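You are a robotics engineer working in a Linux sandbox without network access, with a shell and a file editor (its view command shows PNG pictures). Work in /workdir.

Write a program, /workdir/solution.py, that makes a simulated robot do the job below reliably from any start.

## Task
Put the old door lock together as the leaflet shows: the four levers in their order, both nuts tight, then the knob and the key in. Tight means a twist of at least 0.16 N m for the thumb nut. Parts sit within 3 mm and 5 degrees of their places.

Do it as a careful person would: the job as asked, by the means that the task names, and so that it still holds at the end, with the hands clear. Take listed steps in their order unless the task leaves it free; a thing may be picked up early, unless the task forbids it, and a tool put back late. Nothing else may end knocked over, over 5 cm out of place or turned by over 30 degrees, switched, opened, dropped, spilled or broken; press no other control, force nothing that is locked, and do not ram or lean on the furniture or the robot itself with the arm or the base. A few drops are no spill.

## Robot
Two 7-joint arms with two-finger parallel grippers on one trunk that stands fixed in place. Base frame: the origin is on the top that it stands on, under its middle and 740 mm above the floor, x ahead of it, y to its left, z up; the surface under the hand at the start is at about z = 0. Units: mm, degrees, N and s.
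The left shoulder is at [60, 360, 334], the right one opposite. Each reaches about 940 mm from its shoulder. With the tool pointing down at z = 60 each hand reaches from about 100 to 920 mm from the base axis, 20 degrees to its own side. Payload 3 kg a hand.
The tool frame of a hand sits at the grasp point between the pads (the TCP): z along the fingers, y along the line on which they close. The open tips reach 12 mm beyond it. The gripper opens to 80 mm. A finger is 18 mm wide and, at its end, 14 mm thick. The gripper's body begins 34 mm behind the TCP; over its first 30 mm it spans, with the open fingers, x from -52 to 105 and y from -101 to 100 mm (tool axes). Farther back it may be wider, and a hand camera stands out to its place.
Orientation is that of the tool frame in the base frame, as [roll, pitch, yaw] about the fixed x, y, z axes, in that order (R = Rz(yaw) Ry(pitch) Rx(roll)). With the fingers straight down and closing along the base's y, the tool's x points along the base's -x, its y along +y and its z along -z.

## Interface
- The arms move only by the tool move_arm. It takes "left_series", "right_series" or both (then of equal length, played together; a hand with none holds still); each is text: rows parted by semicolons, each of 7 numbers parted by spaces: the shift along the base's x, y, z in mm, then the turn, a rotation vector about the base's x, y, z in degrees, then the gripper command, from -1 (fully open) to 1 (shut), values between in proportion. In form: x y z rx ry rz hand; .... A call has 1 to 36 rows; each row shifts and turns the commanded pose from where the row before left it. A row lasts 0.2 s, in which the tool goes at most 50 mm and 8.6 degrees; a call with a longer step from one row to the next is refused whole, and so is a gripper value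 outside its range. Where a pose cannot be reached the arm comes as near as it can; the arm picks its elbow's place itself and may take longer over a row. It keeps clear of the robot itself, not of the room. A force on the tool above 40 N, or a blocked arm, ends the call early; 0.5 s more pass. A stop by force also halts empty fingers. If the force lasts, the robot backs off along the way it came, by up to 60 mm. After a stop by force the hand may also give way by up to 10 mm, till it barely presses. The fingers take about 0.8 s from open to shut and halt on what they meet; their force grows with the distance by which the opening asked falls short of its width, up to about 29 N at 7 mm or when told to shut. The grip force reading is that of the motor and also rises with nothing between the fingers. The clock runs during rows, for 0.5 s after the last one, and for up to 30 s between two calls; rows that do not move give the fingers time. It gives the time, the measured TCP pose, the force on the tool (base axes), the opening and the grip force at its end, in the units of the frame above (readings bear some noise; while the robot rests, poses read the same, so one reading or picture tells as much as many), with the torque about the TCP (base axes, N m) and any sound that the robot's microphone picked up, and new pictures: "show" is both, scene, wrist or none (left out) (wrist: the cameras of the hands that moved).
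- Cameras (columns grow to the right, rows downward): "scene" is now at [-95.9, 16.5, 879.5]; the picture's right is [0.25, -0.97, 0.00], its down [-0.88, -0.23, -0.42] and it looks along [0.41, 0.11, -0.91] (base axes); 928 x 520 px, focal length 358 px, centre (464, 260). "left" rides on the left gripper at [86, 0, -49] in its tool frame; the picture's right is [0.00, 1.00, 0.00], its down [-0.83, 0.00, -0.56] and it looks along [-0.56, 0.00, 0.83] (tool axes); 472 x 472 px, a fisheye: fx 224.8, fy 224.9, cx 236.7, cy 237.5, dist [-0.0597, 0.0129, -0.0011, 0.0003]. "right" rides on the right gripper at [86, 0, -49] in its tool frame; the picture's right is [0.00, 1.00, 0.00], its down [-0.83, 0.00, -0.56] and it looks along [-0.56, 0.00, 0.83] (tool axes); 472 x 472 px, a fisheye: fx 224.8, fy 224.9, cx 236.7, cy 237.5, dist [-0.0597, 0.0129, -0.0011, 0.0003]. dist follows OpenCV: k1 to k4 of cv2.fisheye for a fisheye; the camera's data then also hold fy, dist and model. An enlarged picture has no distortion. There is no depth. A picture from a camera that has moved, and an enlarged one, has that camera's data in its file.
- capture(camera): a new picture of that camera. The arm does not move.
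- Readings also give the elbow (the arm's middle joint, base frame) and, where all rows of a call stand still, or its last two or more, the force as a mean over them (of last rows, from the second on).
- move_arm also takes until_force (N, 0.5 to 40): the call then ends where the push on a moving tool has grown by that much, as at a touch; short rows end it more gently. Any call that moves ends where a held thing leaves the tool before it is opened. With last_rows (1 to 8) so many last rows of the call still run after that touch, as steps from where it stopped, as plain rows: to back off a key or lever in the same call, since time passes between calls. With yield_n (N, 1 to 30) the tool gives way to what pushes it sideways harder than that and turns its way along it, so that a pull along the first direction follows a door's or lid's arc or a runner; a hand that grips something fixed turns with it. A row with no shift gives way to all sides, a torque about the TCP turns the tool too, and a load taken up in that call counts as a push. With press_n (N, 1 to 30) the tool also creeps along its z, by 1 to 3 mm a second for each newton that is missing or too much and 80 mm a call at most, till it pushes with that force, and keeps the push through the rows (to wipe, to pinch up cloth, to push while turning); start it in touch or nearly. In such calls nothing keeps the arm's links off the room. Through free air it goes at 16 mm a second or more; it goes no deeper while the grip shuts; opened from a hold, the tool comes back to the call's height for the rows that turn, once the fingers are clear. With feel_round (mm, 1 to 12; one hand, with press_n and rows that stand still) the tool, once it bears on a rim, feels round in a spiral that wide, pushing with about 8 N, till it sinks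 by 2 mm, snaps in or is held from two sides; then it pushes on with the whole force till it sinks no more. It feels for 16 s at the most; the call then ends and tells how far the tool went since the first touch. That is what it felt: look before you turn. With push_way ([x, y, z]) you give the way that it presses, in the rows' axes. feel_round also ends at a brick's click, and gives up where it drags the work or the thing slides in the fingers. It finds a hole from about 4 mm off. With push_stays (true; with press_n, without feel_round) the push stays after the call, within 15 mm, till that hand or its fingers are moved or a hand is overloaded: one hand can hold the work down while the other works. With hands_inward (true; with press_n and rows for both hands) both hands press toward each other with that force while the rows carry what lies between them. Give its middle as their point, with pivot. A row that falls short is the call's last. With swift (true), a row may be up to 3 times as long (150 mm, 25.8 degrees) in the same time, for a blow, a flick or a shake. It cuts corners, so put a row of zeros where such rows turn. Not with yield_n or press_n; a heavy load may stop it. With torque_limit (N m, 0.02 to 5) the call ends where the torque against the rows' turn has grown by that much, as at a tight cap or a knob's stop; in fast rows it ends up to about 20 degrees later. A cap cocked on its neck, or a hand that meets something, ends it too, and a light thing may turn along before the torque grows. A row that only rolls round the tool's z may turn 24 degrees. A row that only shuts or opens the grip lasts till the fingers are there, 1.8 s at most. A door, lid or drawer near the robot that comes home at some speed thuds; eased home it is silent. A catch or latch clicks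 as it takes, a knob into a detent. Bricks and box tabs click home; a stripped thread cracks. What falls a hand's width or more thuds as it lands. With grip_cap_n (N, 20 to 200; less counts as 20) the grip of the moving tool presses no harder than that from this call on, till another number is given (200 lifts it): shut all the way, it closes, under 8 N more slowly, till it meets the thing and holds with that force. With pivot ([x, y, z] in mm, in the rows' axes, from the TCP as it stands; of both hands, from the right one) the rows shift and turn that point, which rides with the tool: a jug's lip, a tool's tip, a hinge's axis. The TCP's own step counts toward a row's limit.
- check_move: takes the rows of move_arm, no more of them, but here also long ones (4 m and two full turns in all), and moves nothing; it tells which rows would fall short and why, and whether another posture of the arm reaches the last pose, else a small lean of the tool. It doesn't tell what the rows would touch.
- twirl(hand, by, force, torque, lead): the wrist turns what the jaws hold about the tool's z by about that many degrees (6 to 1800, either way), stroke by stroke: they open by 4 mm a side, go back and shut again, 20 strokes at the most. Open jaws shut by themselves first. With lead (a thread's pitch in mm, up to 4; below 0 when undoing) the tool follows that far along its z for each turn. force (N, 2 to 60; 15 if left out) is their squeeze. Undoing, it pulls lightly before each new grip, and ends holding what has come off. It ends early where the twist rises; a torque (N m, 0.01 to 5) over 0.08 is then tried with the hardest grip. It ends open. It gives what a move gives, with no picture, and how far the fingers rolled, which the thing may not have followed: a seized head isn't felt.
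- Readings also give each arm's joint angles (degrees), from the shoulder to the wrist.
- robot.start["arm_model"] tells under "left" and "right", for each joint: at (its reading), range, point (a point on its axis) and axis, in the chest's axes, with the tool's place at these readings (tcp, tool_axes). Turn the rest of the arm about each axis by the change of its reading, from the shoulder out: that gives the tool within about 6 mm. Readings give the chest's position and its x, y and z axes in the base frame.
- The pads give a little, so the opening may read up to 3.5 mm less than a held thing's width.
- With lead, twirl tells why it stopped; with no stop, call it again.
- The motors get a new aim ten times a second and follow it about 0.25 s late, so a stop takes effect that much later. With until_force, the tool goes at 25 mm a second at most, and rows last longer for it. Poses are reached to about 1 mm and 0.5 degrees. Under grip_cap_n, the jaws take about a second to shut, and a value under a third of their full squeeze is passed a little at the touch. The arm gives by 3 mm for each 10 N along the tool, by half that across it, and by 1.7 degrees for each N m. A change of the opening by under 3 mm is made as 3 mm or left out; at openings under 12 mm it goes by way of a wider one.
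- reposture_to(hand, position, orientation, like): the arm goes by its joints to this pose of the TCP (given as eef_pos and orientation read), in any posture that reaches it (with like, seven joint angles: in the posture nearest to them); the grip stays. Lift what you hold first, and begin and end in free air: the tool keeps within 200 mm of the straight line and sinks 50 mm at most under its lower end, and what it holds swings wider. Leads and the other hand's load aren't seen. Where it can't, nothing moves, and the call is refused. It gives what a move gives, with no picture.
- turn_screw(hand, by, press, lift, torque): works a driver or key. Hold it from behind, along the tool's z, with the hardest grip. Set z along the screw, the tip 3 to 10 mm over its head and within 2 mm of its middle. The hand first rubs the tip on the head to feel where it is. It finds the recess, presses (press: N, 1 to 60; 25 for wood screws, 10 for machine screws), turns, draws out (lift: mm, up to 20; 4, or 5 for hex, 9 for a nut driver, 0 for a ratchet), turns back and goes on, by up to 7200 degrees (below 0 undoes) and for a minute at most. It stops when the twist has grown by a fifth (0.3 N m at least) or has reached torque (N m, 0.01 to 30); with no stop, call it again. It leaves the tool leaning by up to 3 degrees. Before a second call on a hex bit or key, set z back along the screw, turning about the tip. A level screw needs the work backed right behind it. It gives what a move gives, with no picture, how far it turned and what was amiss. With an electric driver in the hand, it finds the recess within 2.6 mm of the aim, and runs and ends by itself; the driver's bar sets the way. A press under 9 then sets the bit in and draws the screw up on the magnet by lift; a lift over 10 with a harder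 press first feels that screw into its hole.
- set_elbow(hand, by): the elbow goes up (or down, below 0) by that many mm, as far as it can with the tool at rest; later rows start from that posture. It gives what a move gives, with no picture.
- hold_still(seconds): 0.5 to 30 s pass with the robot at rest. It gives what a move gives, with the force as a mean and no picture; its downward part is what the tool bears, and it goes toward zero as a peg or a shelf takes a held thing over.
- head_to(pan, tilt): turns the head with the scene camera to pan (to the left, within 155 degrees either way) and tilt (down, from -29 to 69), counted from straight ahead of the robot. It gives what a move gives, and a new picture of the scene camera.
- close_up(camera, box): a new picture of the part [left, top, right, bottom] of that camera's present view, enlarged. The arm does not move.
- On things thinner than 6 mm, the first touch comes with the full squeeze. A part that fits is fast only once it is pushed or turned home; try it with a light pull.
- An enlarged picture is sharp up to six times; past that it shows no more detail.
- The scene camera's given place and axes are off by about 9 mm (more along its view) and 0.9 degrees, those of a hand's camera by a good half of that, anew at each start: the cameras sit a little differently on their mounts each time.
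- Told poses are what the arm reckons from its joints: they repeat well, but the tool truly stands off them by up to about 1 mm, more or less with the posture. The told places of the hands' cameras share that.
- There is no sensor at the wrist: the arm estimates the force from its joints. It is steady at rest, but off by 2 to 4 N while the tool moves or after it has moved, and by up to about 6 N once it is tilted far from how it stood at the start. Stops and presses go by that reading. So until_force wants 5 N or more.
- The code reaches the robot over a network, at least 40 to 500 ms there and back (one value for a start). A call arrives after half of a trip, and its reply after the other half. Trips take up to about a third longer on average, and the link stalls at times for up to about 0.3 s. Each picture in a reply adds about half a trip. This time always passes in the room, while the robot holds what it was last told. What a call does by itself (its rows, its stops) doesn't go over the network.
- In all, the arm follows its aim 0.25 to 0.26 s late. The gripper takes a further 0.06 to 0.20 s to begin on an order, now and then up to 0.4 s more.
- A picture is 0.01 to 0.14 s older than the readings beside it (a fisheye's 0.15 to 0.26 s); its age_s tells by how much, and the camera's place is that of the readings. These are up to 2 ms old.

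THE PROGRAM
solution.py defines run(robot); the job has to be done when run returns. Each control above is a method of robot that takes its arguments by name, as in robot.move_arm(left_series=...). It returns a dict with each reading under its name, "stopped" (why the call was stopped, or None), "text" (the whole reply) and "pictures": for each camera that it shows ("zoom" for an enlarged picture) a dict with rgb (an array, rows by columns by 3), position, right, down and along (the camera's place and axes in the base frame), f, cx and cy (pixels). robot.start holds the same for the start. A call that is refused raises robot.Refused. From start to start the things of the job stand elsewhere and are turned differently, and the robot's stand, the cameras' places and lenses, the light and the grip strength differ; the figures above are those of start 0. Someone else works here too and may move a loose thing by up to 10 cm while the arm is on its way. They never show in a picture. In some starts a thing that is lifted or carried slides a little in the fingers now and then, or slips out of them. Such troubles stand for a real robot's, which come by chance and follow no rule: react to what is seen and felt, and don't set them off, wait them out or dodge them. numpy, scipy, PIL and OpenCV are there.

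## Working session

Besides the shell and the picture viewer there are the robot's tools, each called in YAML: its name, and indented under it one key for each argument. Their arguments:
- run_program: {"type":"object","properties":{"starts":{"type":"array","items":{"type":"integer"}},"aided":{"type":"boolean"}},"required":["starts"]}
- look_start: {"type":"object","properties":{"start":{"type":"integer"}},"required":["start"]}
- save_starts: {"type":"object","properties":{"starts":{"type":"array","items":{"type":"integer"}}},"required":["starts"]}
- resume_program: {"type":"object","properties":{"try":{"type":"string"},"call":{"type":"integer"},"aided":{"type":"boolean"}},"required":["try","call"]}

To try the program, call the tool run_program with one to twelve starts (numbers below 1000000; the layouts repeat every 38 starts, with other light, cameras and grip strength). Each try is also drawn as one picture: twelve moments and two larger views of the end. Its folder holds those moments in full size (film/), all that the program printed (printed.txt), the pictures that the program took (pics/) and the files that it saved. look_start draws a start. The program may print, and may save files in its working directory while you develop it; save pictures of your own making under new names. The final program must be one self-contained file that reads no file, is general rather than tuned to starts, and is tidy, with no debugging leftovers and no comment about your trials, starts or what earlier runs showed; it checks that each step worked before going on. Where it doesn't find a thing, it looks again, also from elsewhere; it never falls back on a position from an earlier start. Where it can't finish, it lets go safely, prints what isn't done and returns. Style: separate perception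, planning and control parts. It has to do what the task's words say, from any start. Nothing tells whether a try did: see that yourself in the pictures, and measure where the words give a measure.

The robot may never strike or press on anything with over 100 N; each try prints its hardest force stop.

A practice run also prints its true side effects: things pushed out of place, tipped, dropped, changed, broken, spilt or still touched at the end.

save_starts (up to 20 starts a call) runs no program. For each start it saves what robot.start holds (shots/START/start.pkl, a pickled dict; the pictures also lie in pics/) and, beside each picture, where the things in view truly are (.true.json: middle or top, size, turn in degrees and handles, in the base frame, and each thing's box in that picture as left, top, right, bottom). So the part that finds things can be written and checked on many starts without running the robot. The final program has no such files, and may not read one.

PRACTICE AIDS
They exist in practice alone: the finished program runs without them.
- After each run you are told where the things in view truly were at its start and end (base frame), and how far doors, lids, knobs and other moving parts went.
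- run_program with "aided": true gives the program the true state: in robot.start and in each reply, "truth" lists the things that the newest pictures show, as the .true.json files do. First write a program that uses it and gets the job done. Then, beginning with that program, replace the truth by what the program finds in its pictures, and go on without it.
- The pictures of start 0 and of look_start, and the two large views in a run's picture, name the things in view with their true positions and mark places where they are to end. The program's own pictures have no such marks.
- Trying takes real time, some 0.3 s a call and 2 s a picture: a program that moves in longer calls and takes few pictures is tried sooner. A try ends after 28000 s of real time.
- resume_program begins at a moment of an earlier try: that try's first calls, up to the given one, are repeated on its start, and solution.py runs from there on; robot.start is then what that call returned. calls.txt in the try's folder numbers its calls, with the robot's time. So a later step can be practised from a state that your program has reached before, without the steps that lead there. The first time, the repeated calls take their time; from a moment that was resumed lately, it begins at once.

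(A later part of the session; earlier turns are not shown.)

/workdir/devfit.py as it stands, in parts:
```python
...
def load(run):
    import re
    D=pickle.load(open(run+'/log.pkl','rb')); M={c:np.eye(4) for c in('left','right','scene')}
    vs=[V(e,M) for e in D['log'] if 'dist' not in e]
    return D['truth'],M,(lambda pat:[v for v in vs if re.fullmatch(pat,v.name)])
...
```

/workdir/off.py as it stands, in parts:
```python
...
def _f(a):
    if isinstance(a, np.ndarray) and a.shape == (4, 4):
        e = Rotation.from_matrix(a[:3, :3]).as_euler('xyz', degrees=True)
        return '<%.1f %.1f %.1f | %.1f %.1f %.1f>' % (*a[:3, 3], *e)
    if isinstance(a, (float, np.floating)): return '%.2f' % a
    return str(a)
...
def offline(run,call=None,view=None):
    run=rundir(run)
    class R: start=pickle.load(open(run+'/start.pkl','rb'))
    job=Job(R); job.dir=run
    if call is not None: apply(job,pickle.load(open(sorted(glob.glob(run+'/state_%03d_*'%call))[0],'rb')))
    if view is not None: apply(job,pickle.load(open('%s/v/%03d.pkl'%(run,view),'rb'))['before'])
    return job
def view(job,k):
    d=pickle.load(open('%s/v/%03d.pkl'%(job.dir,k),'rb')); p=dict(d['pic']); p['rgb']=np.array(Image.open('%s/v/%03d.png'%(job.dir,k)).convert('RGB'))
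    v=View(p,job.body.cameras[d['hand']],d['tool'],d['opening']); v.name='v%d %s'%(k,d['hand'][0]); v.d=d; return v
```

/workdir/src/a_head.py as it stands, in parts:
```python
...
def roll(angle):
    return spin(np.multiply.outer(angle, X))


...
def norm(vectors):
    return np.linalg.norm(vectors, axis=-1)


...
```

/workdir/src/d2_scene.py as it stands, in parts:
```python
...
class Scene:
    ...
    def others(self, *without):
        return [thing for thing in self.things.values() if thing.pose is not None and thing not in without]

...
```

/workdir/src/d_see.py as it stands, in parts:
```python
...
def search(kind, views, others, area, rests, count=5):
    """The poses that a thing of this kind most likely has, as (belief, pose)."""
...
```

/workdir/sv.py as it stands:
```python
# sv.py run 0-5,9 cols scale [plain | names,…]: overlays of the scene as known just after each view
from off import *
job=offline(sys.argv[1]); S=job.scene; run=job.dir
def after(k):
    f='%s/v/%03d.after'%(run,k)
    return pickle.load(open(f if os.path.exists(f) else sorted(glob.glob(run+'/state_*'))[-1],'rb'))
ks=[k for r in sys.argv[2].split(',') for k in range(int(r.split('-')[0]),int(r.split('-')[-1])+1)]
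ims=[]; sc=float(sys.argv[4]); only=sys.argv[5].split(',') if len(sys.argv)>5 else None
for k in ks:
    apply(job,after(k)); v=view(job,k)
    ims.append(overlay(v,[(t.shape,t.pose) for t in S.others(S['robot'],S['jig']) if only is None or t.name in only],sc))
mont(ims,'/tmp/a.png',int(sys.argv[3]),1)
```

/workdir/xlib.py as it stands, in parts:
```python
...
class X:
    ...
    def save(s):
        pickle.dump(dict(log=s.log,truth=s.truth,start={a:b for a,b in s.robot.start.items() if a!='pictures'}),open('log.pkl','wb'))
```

```bash
cd /workdir && cat > /tmp/t.py <<'EOF'
from off import *
from off import _f
job=offline('042_start11',view=42); s=job.scene
views=[view(job,k) for k in range(20)]
th=s['steel lever']; th.pose=None
for area in (s.table, np.array(s.table)+[30,-30,30,-30]):
    f=search(th.kind,views,s.others(th),area,th.kind.rests[:1],5)
    print(area,[ '%.2f %s'%(a,_f(p)) for a,p in sorted(f,key=lambda x:-x[0])[:5]])
print({n:_f(t.pose) for n,t in s.things.items() if t.pose is not None})
EOF
OPENBLAS_NUM_THREADS=1 python3 /tmp/t.py; python3 sv.py 042_start11 0,5,10,15,44,45 3 1 >/dev/null; grep -h "\] table" runs/04[0-2]*/log.txt | sed 's/np.int64//g' | cut -d']' -f2; grep -h "candidate\|refine" runs/04[0-2]*/log.txt | awk '{for(i=1;i<=NF;i++) if($i ~ /^</){x=substr($i,2); y=$(i+1); s=$(i-1); break}; if ($4=="refine" && s>0.7) print x,y}' | python3 -c "
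import sys,numpy as np
a=np.array([l.split() for l in sys.stdin],float); print(a.min(0),a.max(0))"
```

```text
(np.int64(-60), np.float64(780.0), np.int64(-850), np.int64(510)) ['0.63 <210.8 -843.5 23.8 | -1.4 1.2 -2.5>', '0.62 <213.2 -839.5 31.5 | 7.1 6.8 -2.9>', '0.61 <206.8 -847.7 17.9 | 0.2 4.0 -3.9>', '0.60 <206.2 -853.0 9.7 | 1.9 -1.8 -0.9>', '0.60 <180.3 -848.2 15.1 | 0.6 -0.0 -179.8>']
[ -30.  750. -820.  480.] ['0.55 <325.7 268.3 3.9 | 34.0 -2.2 157.9>', '0.39 <326.3 269.7 5.9 | 2.5 -0.4 157.8>', '0.39 <128.5 -472.7 19.1 | -6.5 -4.3 -174.5>', '0.39 <128.5 -472.7 19.0 | -6.1 -2.2 -174.1>', '0.37 <141.7 -471.4 19.0 | 2.8 0.1 5.6>']
{'robot': '<0.0 0.0 0.0 | 0.0 0.0 0.0>', 'leaflet': '<629.4 -239.4 0.0 | 0.0 0.0 -90.0>', 'case': '<350.4 -200.3 12.0 | 0.1 0.0 -90.0>', 'jig': '<350.4 -200.3 12.0 | 0.1 0.0 -90.0>', 'cover': '<167.5 -525.6 0.0 | 0.0 0.0 -173.4>', 'knob': '<213.7 -312.5 0.0 | 0.0 0.0 37.9>', 'dead bolt': '<326.4 72.8 14.6 | -1.4 -15.7 -169.3>', 'latch': '<363.5 249.2 0.0 | 0.0 0.0 158.0>', 'brass lever': '<278.4 172.8 15.0 | 0.0 0.0 5.3>'}
 table ((-70), (770), (-640), (660))
 table ((-50), (770), (-800), (500))
 table ((-200), (720), (-600), (700))
 table ((-70), (780), (-590), (700))
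 table ((-200), (690), (-740), (560))
 table ((-70), (760), (-840), (450))
 table ((-70), (770), (-640), (660))
 table ((-200), (720), (-600), (700))
 table ((-70), (780), (-590), (700))
 table ((-70), (770), (-740), (560))
 table ((-60), (770), (-750), (560))
 table ((-70), (780), (-750), (560))
 table ((-60), (780), (-850), (510))
 table ((-200), (730), (-600), (700))
 table ((-60), (780), (-750), (580))
 table ((-70), (780), (-640), (640))
 table ((-80), (780), (-660), (650))
[  36.2 -676.7] [630.9 517.2]
```

View /tmp/a.png

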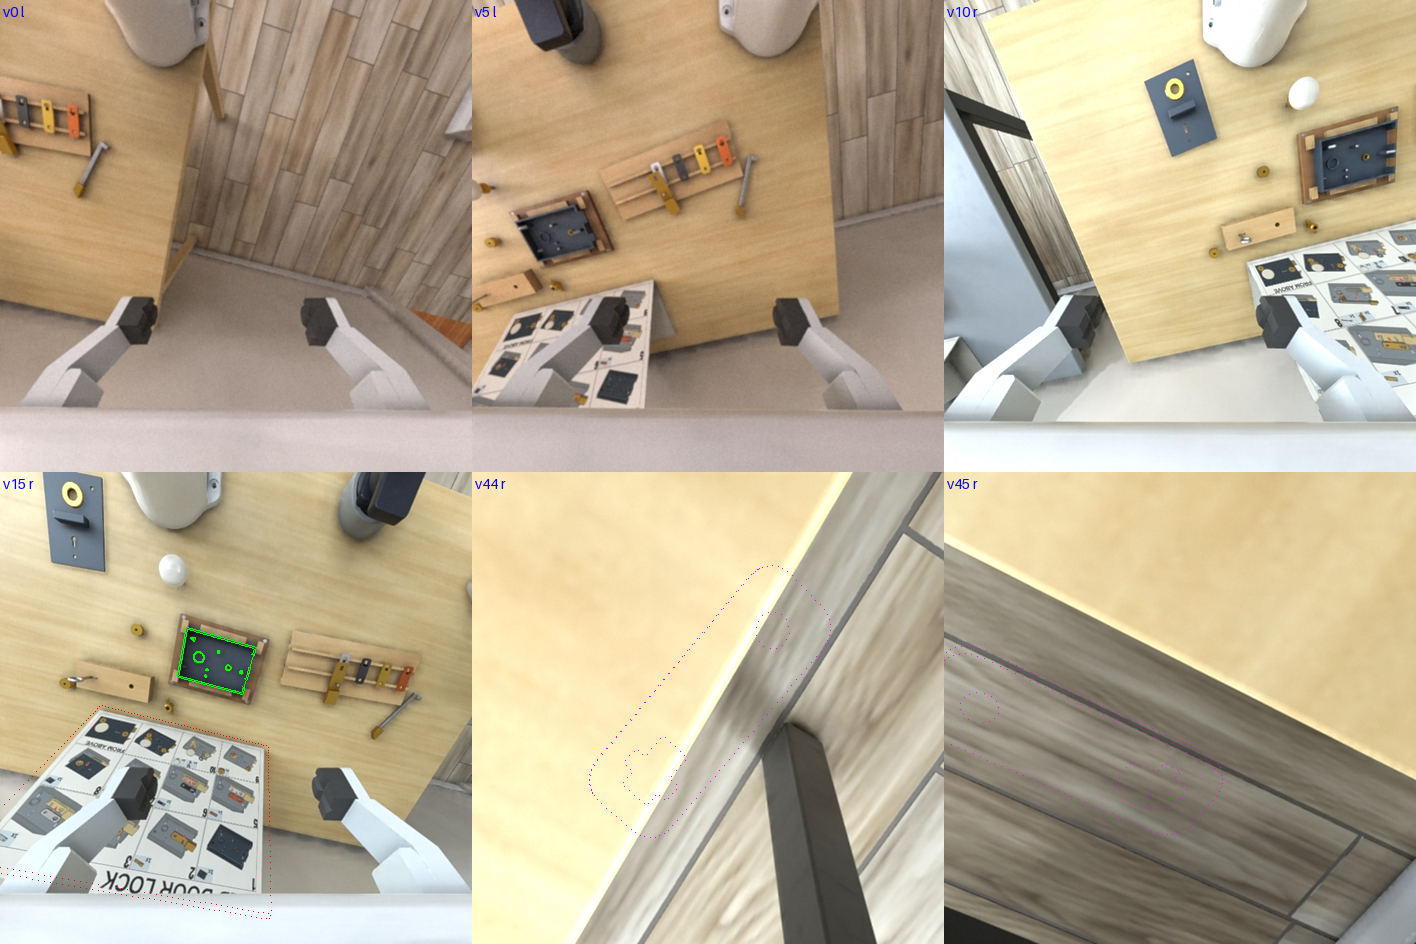

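look_start:
  start: 14

```text
time_s: 0.0
left_eef_pos: [493.9, 479.3, 327.4]
left_orientation: [-180.0, 0.0, 179.9]
left_contact_force: [0.0, 0.0, 0.0]
left_wrist_torque: [0.0, 0.0, 0.0]
left_finger_gap: 80.1
left_gripper_force: 0.1
left_joint angles: [-15.5, -16.4, 0.1, 137.2, 0.0, 59.2, -15.5]
left_elbow: [51.0, 356.8, 659.9]
right_eef_pos: [637.8, 0.3, 287.7]
right_orientation: [-180.0, 0.0, 180.0]
right_contact_force: [0.0, 0.0, 0.0]
right_wrist_torque: [0.0, 0.0, 0.0]
right_finger_gap: 80.1
right_gripper_force: 0.0
right_joint angles: [28.1, 25.5, 4.6, 89.8, -2.2, 64.8, 33.3]
right_elbow: [241.8, -255.0, 583.8]
chest position: [-0.1, -0.1, 334.0]
chest axes: [[1.0, -0.0002, 0.0], [0.0002, 1.0, 0.0], [0.0, 0.0, 1.0]]
head pan, tilt: [-7.2, 65.0]
pictures: runs/048_start14/pics/000_scene.png, runs/048_start14/pics/000_right.png, runs/048_start14/pics/000_left.png
```

```bash
cd /workdir && python3 -c "
from PIL import Image
im=Image.open('runs/048_start14/pics/000_scene.png'); print(im.size); im.resize((im.width*2,im.height*2),Image.LANCZOS).save('/tmp/a.png')"; ls runs/048_start14/pics shots/14/pics 2>/dev/null; python3 -c "
import json
for t in json.load(open('/workdir/shots/14/pics/000_scene.true.json')): print(str(t)[:260])" 2>&1 | head -30
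```

```text
(928, 520)
runs/048_start14/pics:
000_left.json
000_left.png
000_right.json
000_right.png
000_scene.json
000_scene.png

shots/14/pics:
000_left.json
000_left.png
000_left.true.json
000_right.json
000_right.png
000_right.true.json
000_scene.json
000_scene.png
000_scene.true.json
time_s
things
```

View /tmp/a.png

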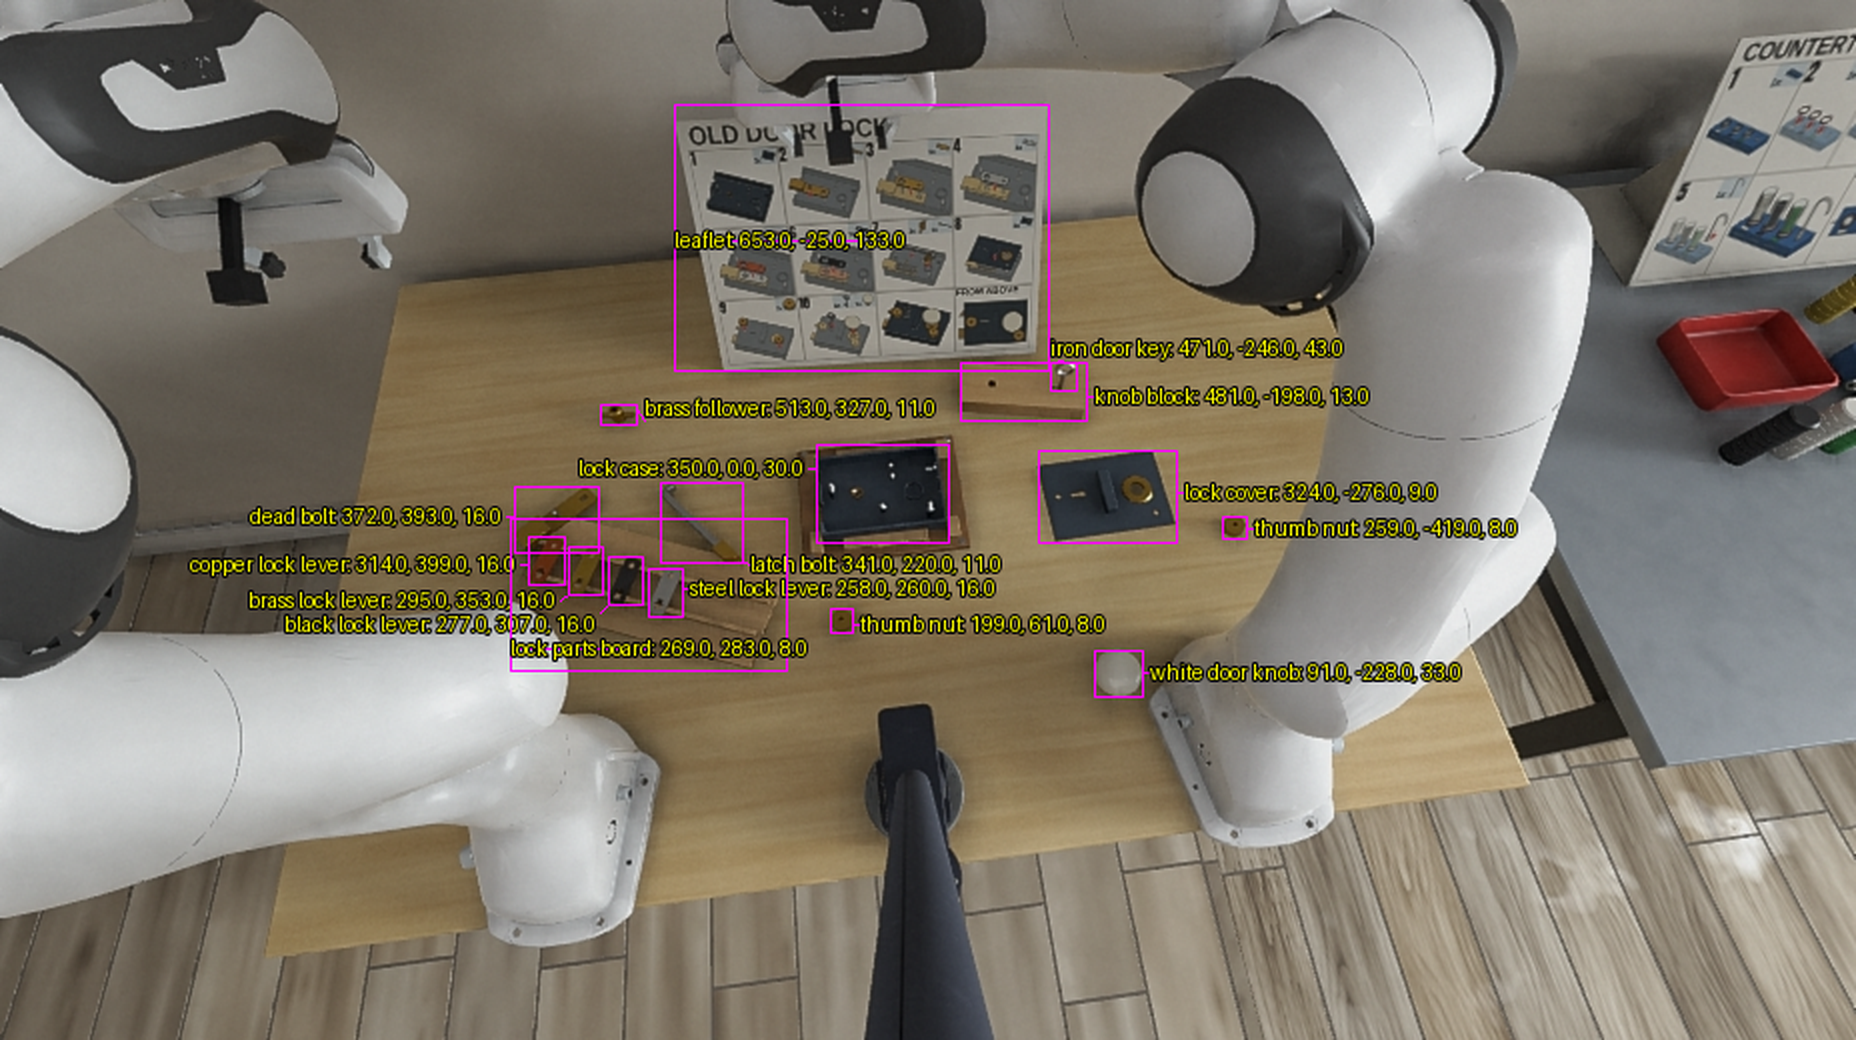

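```bash
cd /workdir && grep -h "sits? latch" runs/04[0-2]*/log.txt runs/03[5-9]*/log.txt | awk '{gsub(/[\[\]]/," "); if ($6*$6<36 && $7*$7<36) print $6,$7,$8,$11}' | tr '\n' ';'; echo; grep -h "sits? dead" runs/04[0-2]*/log.txt | awk '{gsub(/[\[\]]/," "); if ($7*$7<36 && $8*$8<36) print $7,$8,$9,$12}' | tr '\n' ';'; echo; ls *.png *.py | tr '\n' ' '; ls runs | head -12; ls runs/00[1-5]*/ | head -60 | tr '\n' ' '
```

```text
-0.14 -0.43 1.35 0.01;0.15 -0.05 0.63 0.12;-0.13 0.01 0.65 -0.18;0.52 -0.73 0.62 -0.04;-0.37 -0.3 -0.9 -0.04;0.16 0.27 0.73 -0.15;-0.51 0.38 1.15 -0.09;-0.69 -0.97 0.96 -0.38;0.2 0.1 0.44 -0.14;0.38 -0.68 1.7 0.26;0.45 0.18 0.96 0.;0.46 -0.01 0.47 0.04;-0.14 1.52 0.36 0.34;-0.63 -0.7 0.85 0.01;-0.29 -1.77 0.95 0.23;-0.34 1.27 -1.03 -0.15;0.28 0.53 0.97 0.41;-0.56 0.19 1.13 -0.26;0.51 -0.19 0.64 0.5;0.58 1.76 0.58 -0.07;0.47 -0.19 0.71 0.11;-0.23 1.83 1.31 0.14;-0.05 0.14 1.1 0.22;0.4 0.04 0.84 0.07;
-0. -0.41 -0.03 0.14;0.27 -0.39 0.23 -0.16;-0.31 0.43 0.47 0.2;0.15 -0.93 0.48 0.06;0.17 -0.12 0.4 0.43;-0.81 -0.78 0.53 0.35;-0.33 0.14 0.04 -0.03;0.1 0.38 0.62 -0.37;0.72 -0.46 0.09 -0.09;-0.12 -0.26 0.52 0.43;-0.03 -0.38 0.26 0.15;-0.11 -0.41 0.44 -0.1;0.11 -0.18 0.4 -0.03;1. -0.69 -0.73 -0.09;0.18 0.33 0.21 -0.42;0.02 0.3 0.66 0.16;
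build.py c1.py c2.py c3.py c4.py c5.py c6.py c7.py c8.py devfit.py devtail.py drop.py dv.py ed.py exp.py exp_measure.py fin.py hist.py k1.py kin.py kn.py kn2.py m1.py m2.py m3.py m4.py m5.py mont.py off.py resume.py show.py solution.py sv.py t1.py t2.py t3.py t4.py t5.py t6.py tab.py tr.py why.py x_key.py x_nut.py xlib.py 002_start1
004_start0
005_start0
006_start16
007_start2
007_start9
008_start0
008_start1
008_start10
008_start11
008_start2
008_start3
runs/002_start1/: pics  runs/004_start0/: calls.txt film.png leaf.png printed.txt solution.py z0.png z1.png z2.png z3.png z4.png z5.png z6.png z7.png  runs/005_start0/: calls.txt film.png log.pkl printed.txt solution.py ls: cannot access '*.png': No such file or directory
```

```bash
cd /workdir && python3 -c "
from PIL import Image
import glob
fs=sorted(glob.glob('runs/004_start0/z*.png'))+['runs/004_start0/leaf.png']
ims=[Image.open(f) for f in fs]; print([i.size for i in ims])
W=Image.new('RGB',(3*600,3*340))
for k,i in enumerate(ims): W.paste(i.resize((600,340)),(k%3*600,k//3*340))
W.save('/tmp/a.png')"; ls runs/005_start0/ runs/006_start16; grep -n "close_up" runs/004_start0/solution.py runs/005_start0/solution.py | head
```

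```text
[(928, 520), (928, 520), (928, 520), (928, 520), (928, 520), (928, 520), (928, 520), (928, 520), (928, 520)]
runs/005_start0/:
calls.txt
film.png
log.pkl
printed.txt
solution.py

runs/006_start16:
calls.txt
film.png
log.pkl
printed.txt
solution.py
runs/004_start0/solution.py:13:    r=robot.close_up(camera='scene',box=[405,70,585,230]); save(r,'leaf'); print(r['text'])
runs/004_start0/solution.py:15:        r=robot.close_up(camera='scene',box=b); save(r,'z%d'%i)
runs/005_start0/solution.py:45:        r=s.robot.close_up(camera=cam,box=box)
```

View /tmp/a.png

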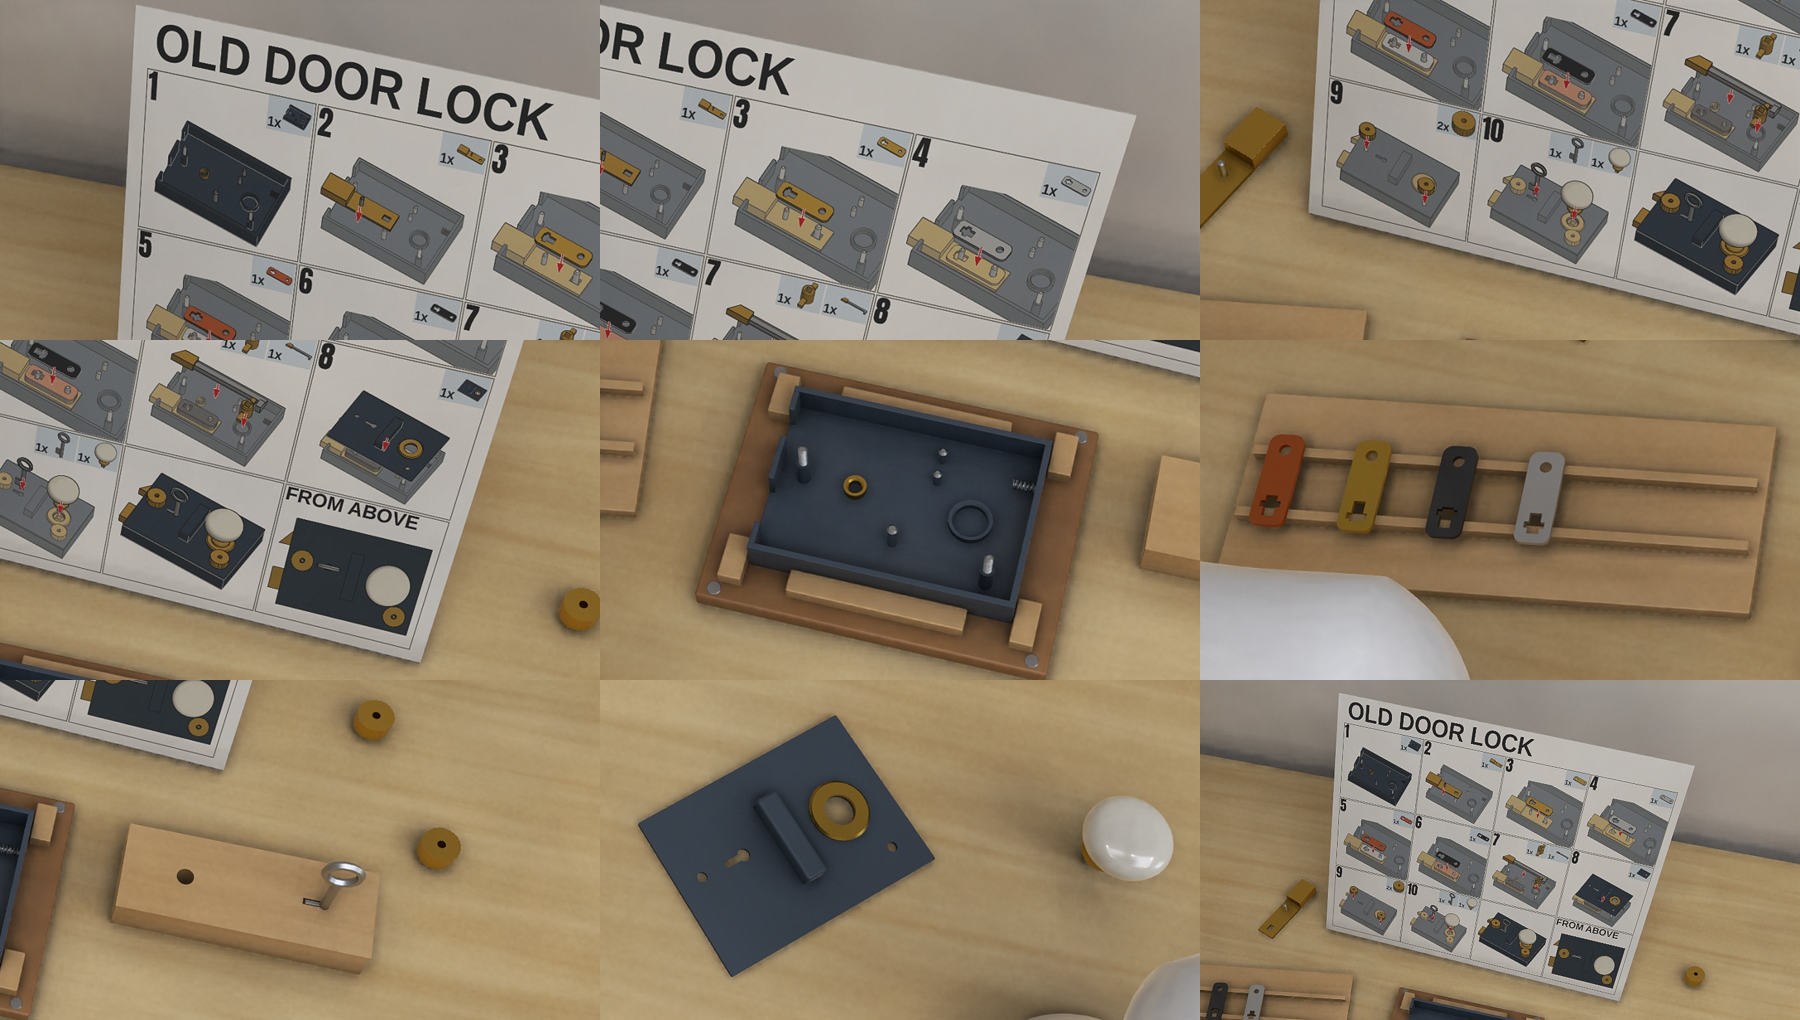

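```bash
cd /workdir && cat > /tmp/t.py <<'EOF'
import cv2,numpy as np
im=cv2.imread('runs/004_start0/z3.png')
s=928/600
g=cv2.cvtColor(im,cv2.COLOR_BGR2GRAY).astype(float)
q=np.array([(297,518-340),(432,549-340),(408,635-340),(275,603-340)],np.float32)*[s,520/340]
# refine by line fits on the dark/bright border
lines=[]
for a,b in zip(q,np.roll(q,-1,0)):
    n=np.array([-(b-a)[1],(b-a)[0]]); n/=np.linalg.norm(n); pts=[]
    for t in np.linspace(.05,.95,60):
        p=a+t*(b-a); ds=np.arange(-5,5.01,.25); pr=cv2.remap(im.astype(np.float32),(p[0]+ds*n[0]).astype(np.float32)[None],(p[1]+ds*n[1]).astype(np.float32)[None],cv2.INTER_LINEAR)[0]
        if pr[0].min()<140: continue
        v=pr.mean(1); m=(v[0]+v[-1])/2; k=np.argmax(v<m); pts.append(p+n*(ds[k-1]+.25*(v[k-1]-m)/(v[k-1]-v[k])))
    vx,vy,x,y=cv2.fitLine(np.array(pts,np.float32),cv2.DIST_HUBER,0,.01,.01).ravel(); lines.append(np.cross([x,y,1],[x+vx,y+vy,1]))
c=np.array([(lambda h:h[:2]/h[2])(np.cross(lines[k-1],lines[k])) for k in range(4)],np.float32)
S=8; dst=np.array([(-75,52.5),(75,52.5),(75,-52.5),(-75,-52.5)])*[S,-S]+[100*S,60*S]
H=cv2.getPerspectiveTransform(c,dst.astype(np.float32)); w=cv2.warpPerspective(im,H,(190*S,120*S),flags=cv2.INTER_CUBIC)
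for x in (-90,-88,-86,-75,-58,-28,40,56): 
    for y in range(0,120*S,8): w[y,(x+100)*S]=(0,0,255)
for y in (20.1,35.8,-9,-35,5.5,5,0,-34):
    for x in range(0,190*S,8): w[int((60-y)*S),x]=(0,160,0)
cv2.imwrite('/tmp/a.png',w)
EOF
python3 /tmp/t.py
```

```text
(no output)
```

View /tmp/a.png

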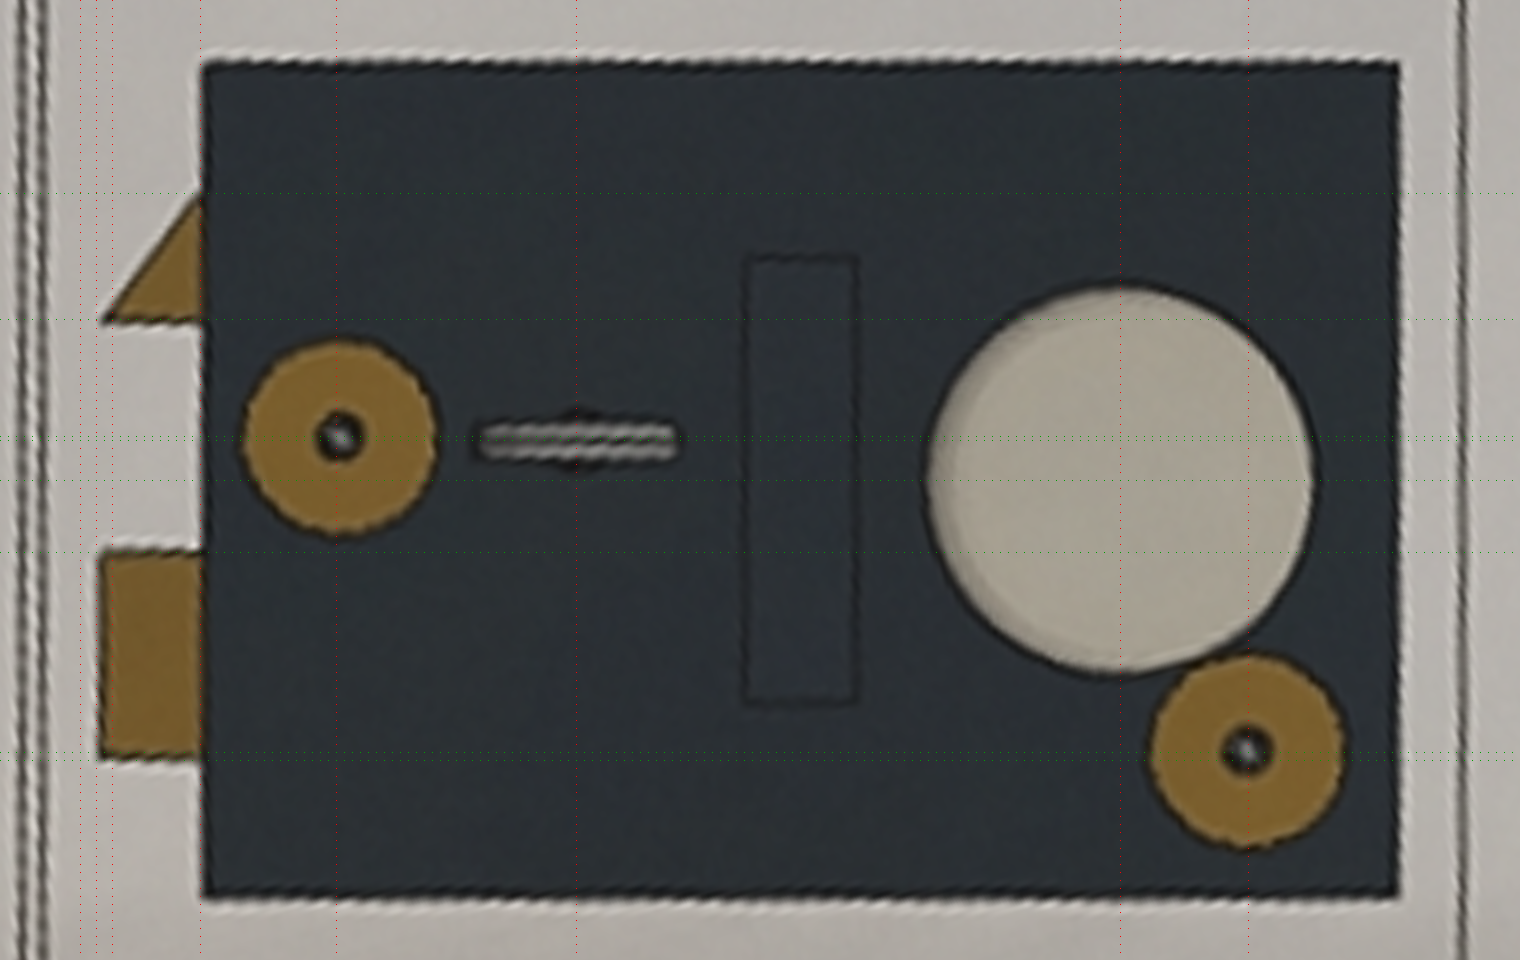

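```bash
cd /workdir && for r in runs/04[0-2]*/ runs/03[5-9]*/; do awk '/===== hover latch/{f=1} f&&/press|felt/{p=$0} f&&/sits\? latch/{gsub(/^\[[^]]*\]/,"",p); s=$0; gsub(/^\[[^]]*\]/,"",s); print FILENAME, p, s; f=0}' $r/log.txt | tr -s ' ' | cut -c6-150; done
```

```text
040_start4//log.txt press [-0.4 -0.27 1.52 -0.02 -0.15 0.24] [-1.4, 1.8, -3.2] sits? latch [-0.14 -0.43 1.35 -0.7 1.41 0.01]
040_start9//log.txt press [ 0.53 -0.12 1.34 -0.04 -0.15 0.02] [0.5, 2.5, -0.1] sits? latch [ 0.15 -0.05 0.63 -0.36 -1.99 0.12]
041_start3//log.txt press [ 0.52 -0.47 0.68 0.05 0.14 -0.07] [0.9, 0.9, 3.3] sits? latch [-0.13 0.01 0.65 -0.8 1.09 -0.18]
041_start30//log.txt press [ 0.24 -0.8 0.68 0.22 -0.01 -0.03] [1.2, -0.2, 1.4] sits? latch [ 0.52 -0.73 0.62 0.26 0.53 -0.04]
041_start5//log.txt felt [-0.38 0.35 -0.29 -1.85 -0.33 0. ] [-0.2, -0.4, 1.3] sits? latch [-0.37 -0.3 -0.9 -0.48 -0.97 -0.04]
041_start6//log.txt press [ 0.23 0.3 0.73 0.2 -0.02 -0.18] [-1.4, -0.4, 3.2] sits? latch [ 0.16 0.27 0.73 0.36 0.64 -0.15]
041_start7//log.txt press [-0.34 0.33 1.32 -0.26 -0.19 0.22] [0.2, 0.9, 1.8] sits? latch [-0.51 0.38 1.15 -0.68 -0.36 -0.09]
041_start8//log.txt press [-0.36 -0.69 1.27 0. 0.03 0.01] [0.1, -0.4, 3.2] sits? latch [-0.69 -0.97 0.96 0.4 1. -0.38]
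042_start10//log.txt press [ 0.63 -0.24 0.48 0.12 0.06 -0.04] [-0.8, 1.9, 3.0] sits? latch [ 0.2 0.1 0.44 0.17 0.13 -0.14]
042_start11//log.txt press [ 0.34 -0.11 -0.01 0.13 0.09 0.3 ] [-0.4, -1.0, 0.5] sits? latch [ 0.38 -0.68 1.7 -1.16 -0.12 0.26]
042_start12//log.txt press [ 0.35 0.11 1.14 -0.16 0.09 0.09] [-0.1, -1.5, 5.3] sits? latch [ 0.45 0.18 0.96 -0.75 -0.85 0. ]
042_start13//log.txt press [ 0.76 -0.23 0.92 -0.17 0.09 -0.1 ] [-0.8, -0.4, 1.7] sits? latch [ 0.46 -0.01 0.47 -0.5 -1.31 0.04]
042_start14//log.txt felt [-0.05 1.8 -0.95 0.23 0.16 0.65] [-0.6, 0.1, 4.4] sits? latch [-0.14 1.52 0.36 0.2 -0.11 0.34]
042_start15//log.txt press [-0.13 -0.09 -0.57 0.03 -0.13 0.17] [0.3, 1.2, 1.0] sits? latch [-0.63 -0.7 0.85 -0.53 1.14 0.01]
037_start0//log.txt felt [ 0.74 -0.69 0.89 0.21 0.86 0.41] [0.7, -0.6, 1.6] sits? latch [-0.29 -1.77 0.95 0.49 0.82 0.23]
037_start1//log.txt press [-0.76 0.14 1.17 0.03 -0.35 -0.1 ] [-2.5, 1.3, 1.1] sits? latch [-0.34 1.27 -1.03 0.81 -0.38 -0.15]
037_start2//log.txt press [ 0.32 -0.11 0.06 0. -0.26 0.35] [1.2, 0.4, -1.2] sits? latch [0.28 0.53 0.97 0.7 0.86 0.41]
037_start22//log.txt press [-0.57 -0.03 1.28 -0.05 -0.11 -0.25] [2.2, 2.6, 1.1] sits? latch [-0.56 0.19 1.13 -0.61 0.92 -0.26]
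037_start29//log.txt press [-0.12 0.23 0.01 0.14 0.08 -0.08] [1.8, 0.5, 1.6] sits? latch [ 0.51 -0.19 0.64 -0.24 0.08 0.5 ]
037_start36//log.txt felt [ 1.09 1.76 -0.07 0.03 0.06 -0.26] [-2.0, -1.4, -0.3] sits? latch [ 0.58 1.76 0.58 0.37 1.64 -0.07]
038_start0//log.txt press [ 0.36 -0.02 0.73 -0.02 -0.06 0.08] [-0.1, 0.1, 1.5] sits? latch [ 0.47 -0.19 0.71 0.43 0.78 0.11]
038_start2//log.txt press [-0.35 0.84 -0.44 -0.11 0.3 0.01] [3.1, -1.0, -2.7] sits? latch [-0.23 1.83 1.31 0.51 1.32 0.14]
038_start21//log.txt press [-0.27 0.07 0.83 0.05 -0.16 0.26] [1.1, 0.2, 2.4] sits? latch [-0.05 0.14 1.1 0.5 1.14 0.22]
039_start3//log.txt press [ 0.6 -0.28 0.67 -0.34 -0.08 0.08] [-0.1, 0.6, 3.3] sits? latch [ 0.4 0.04 0.84 -0.9 0.78 0.07]
```

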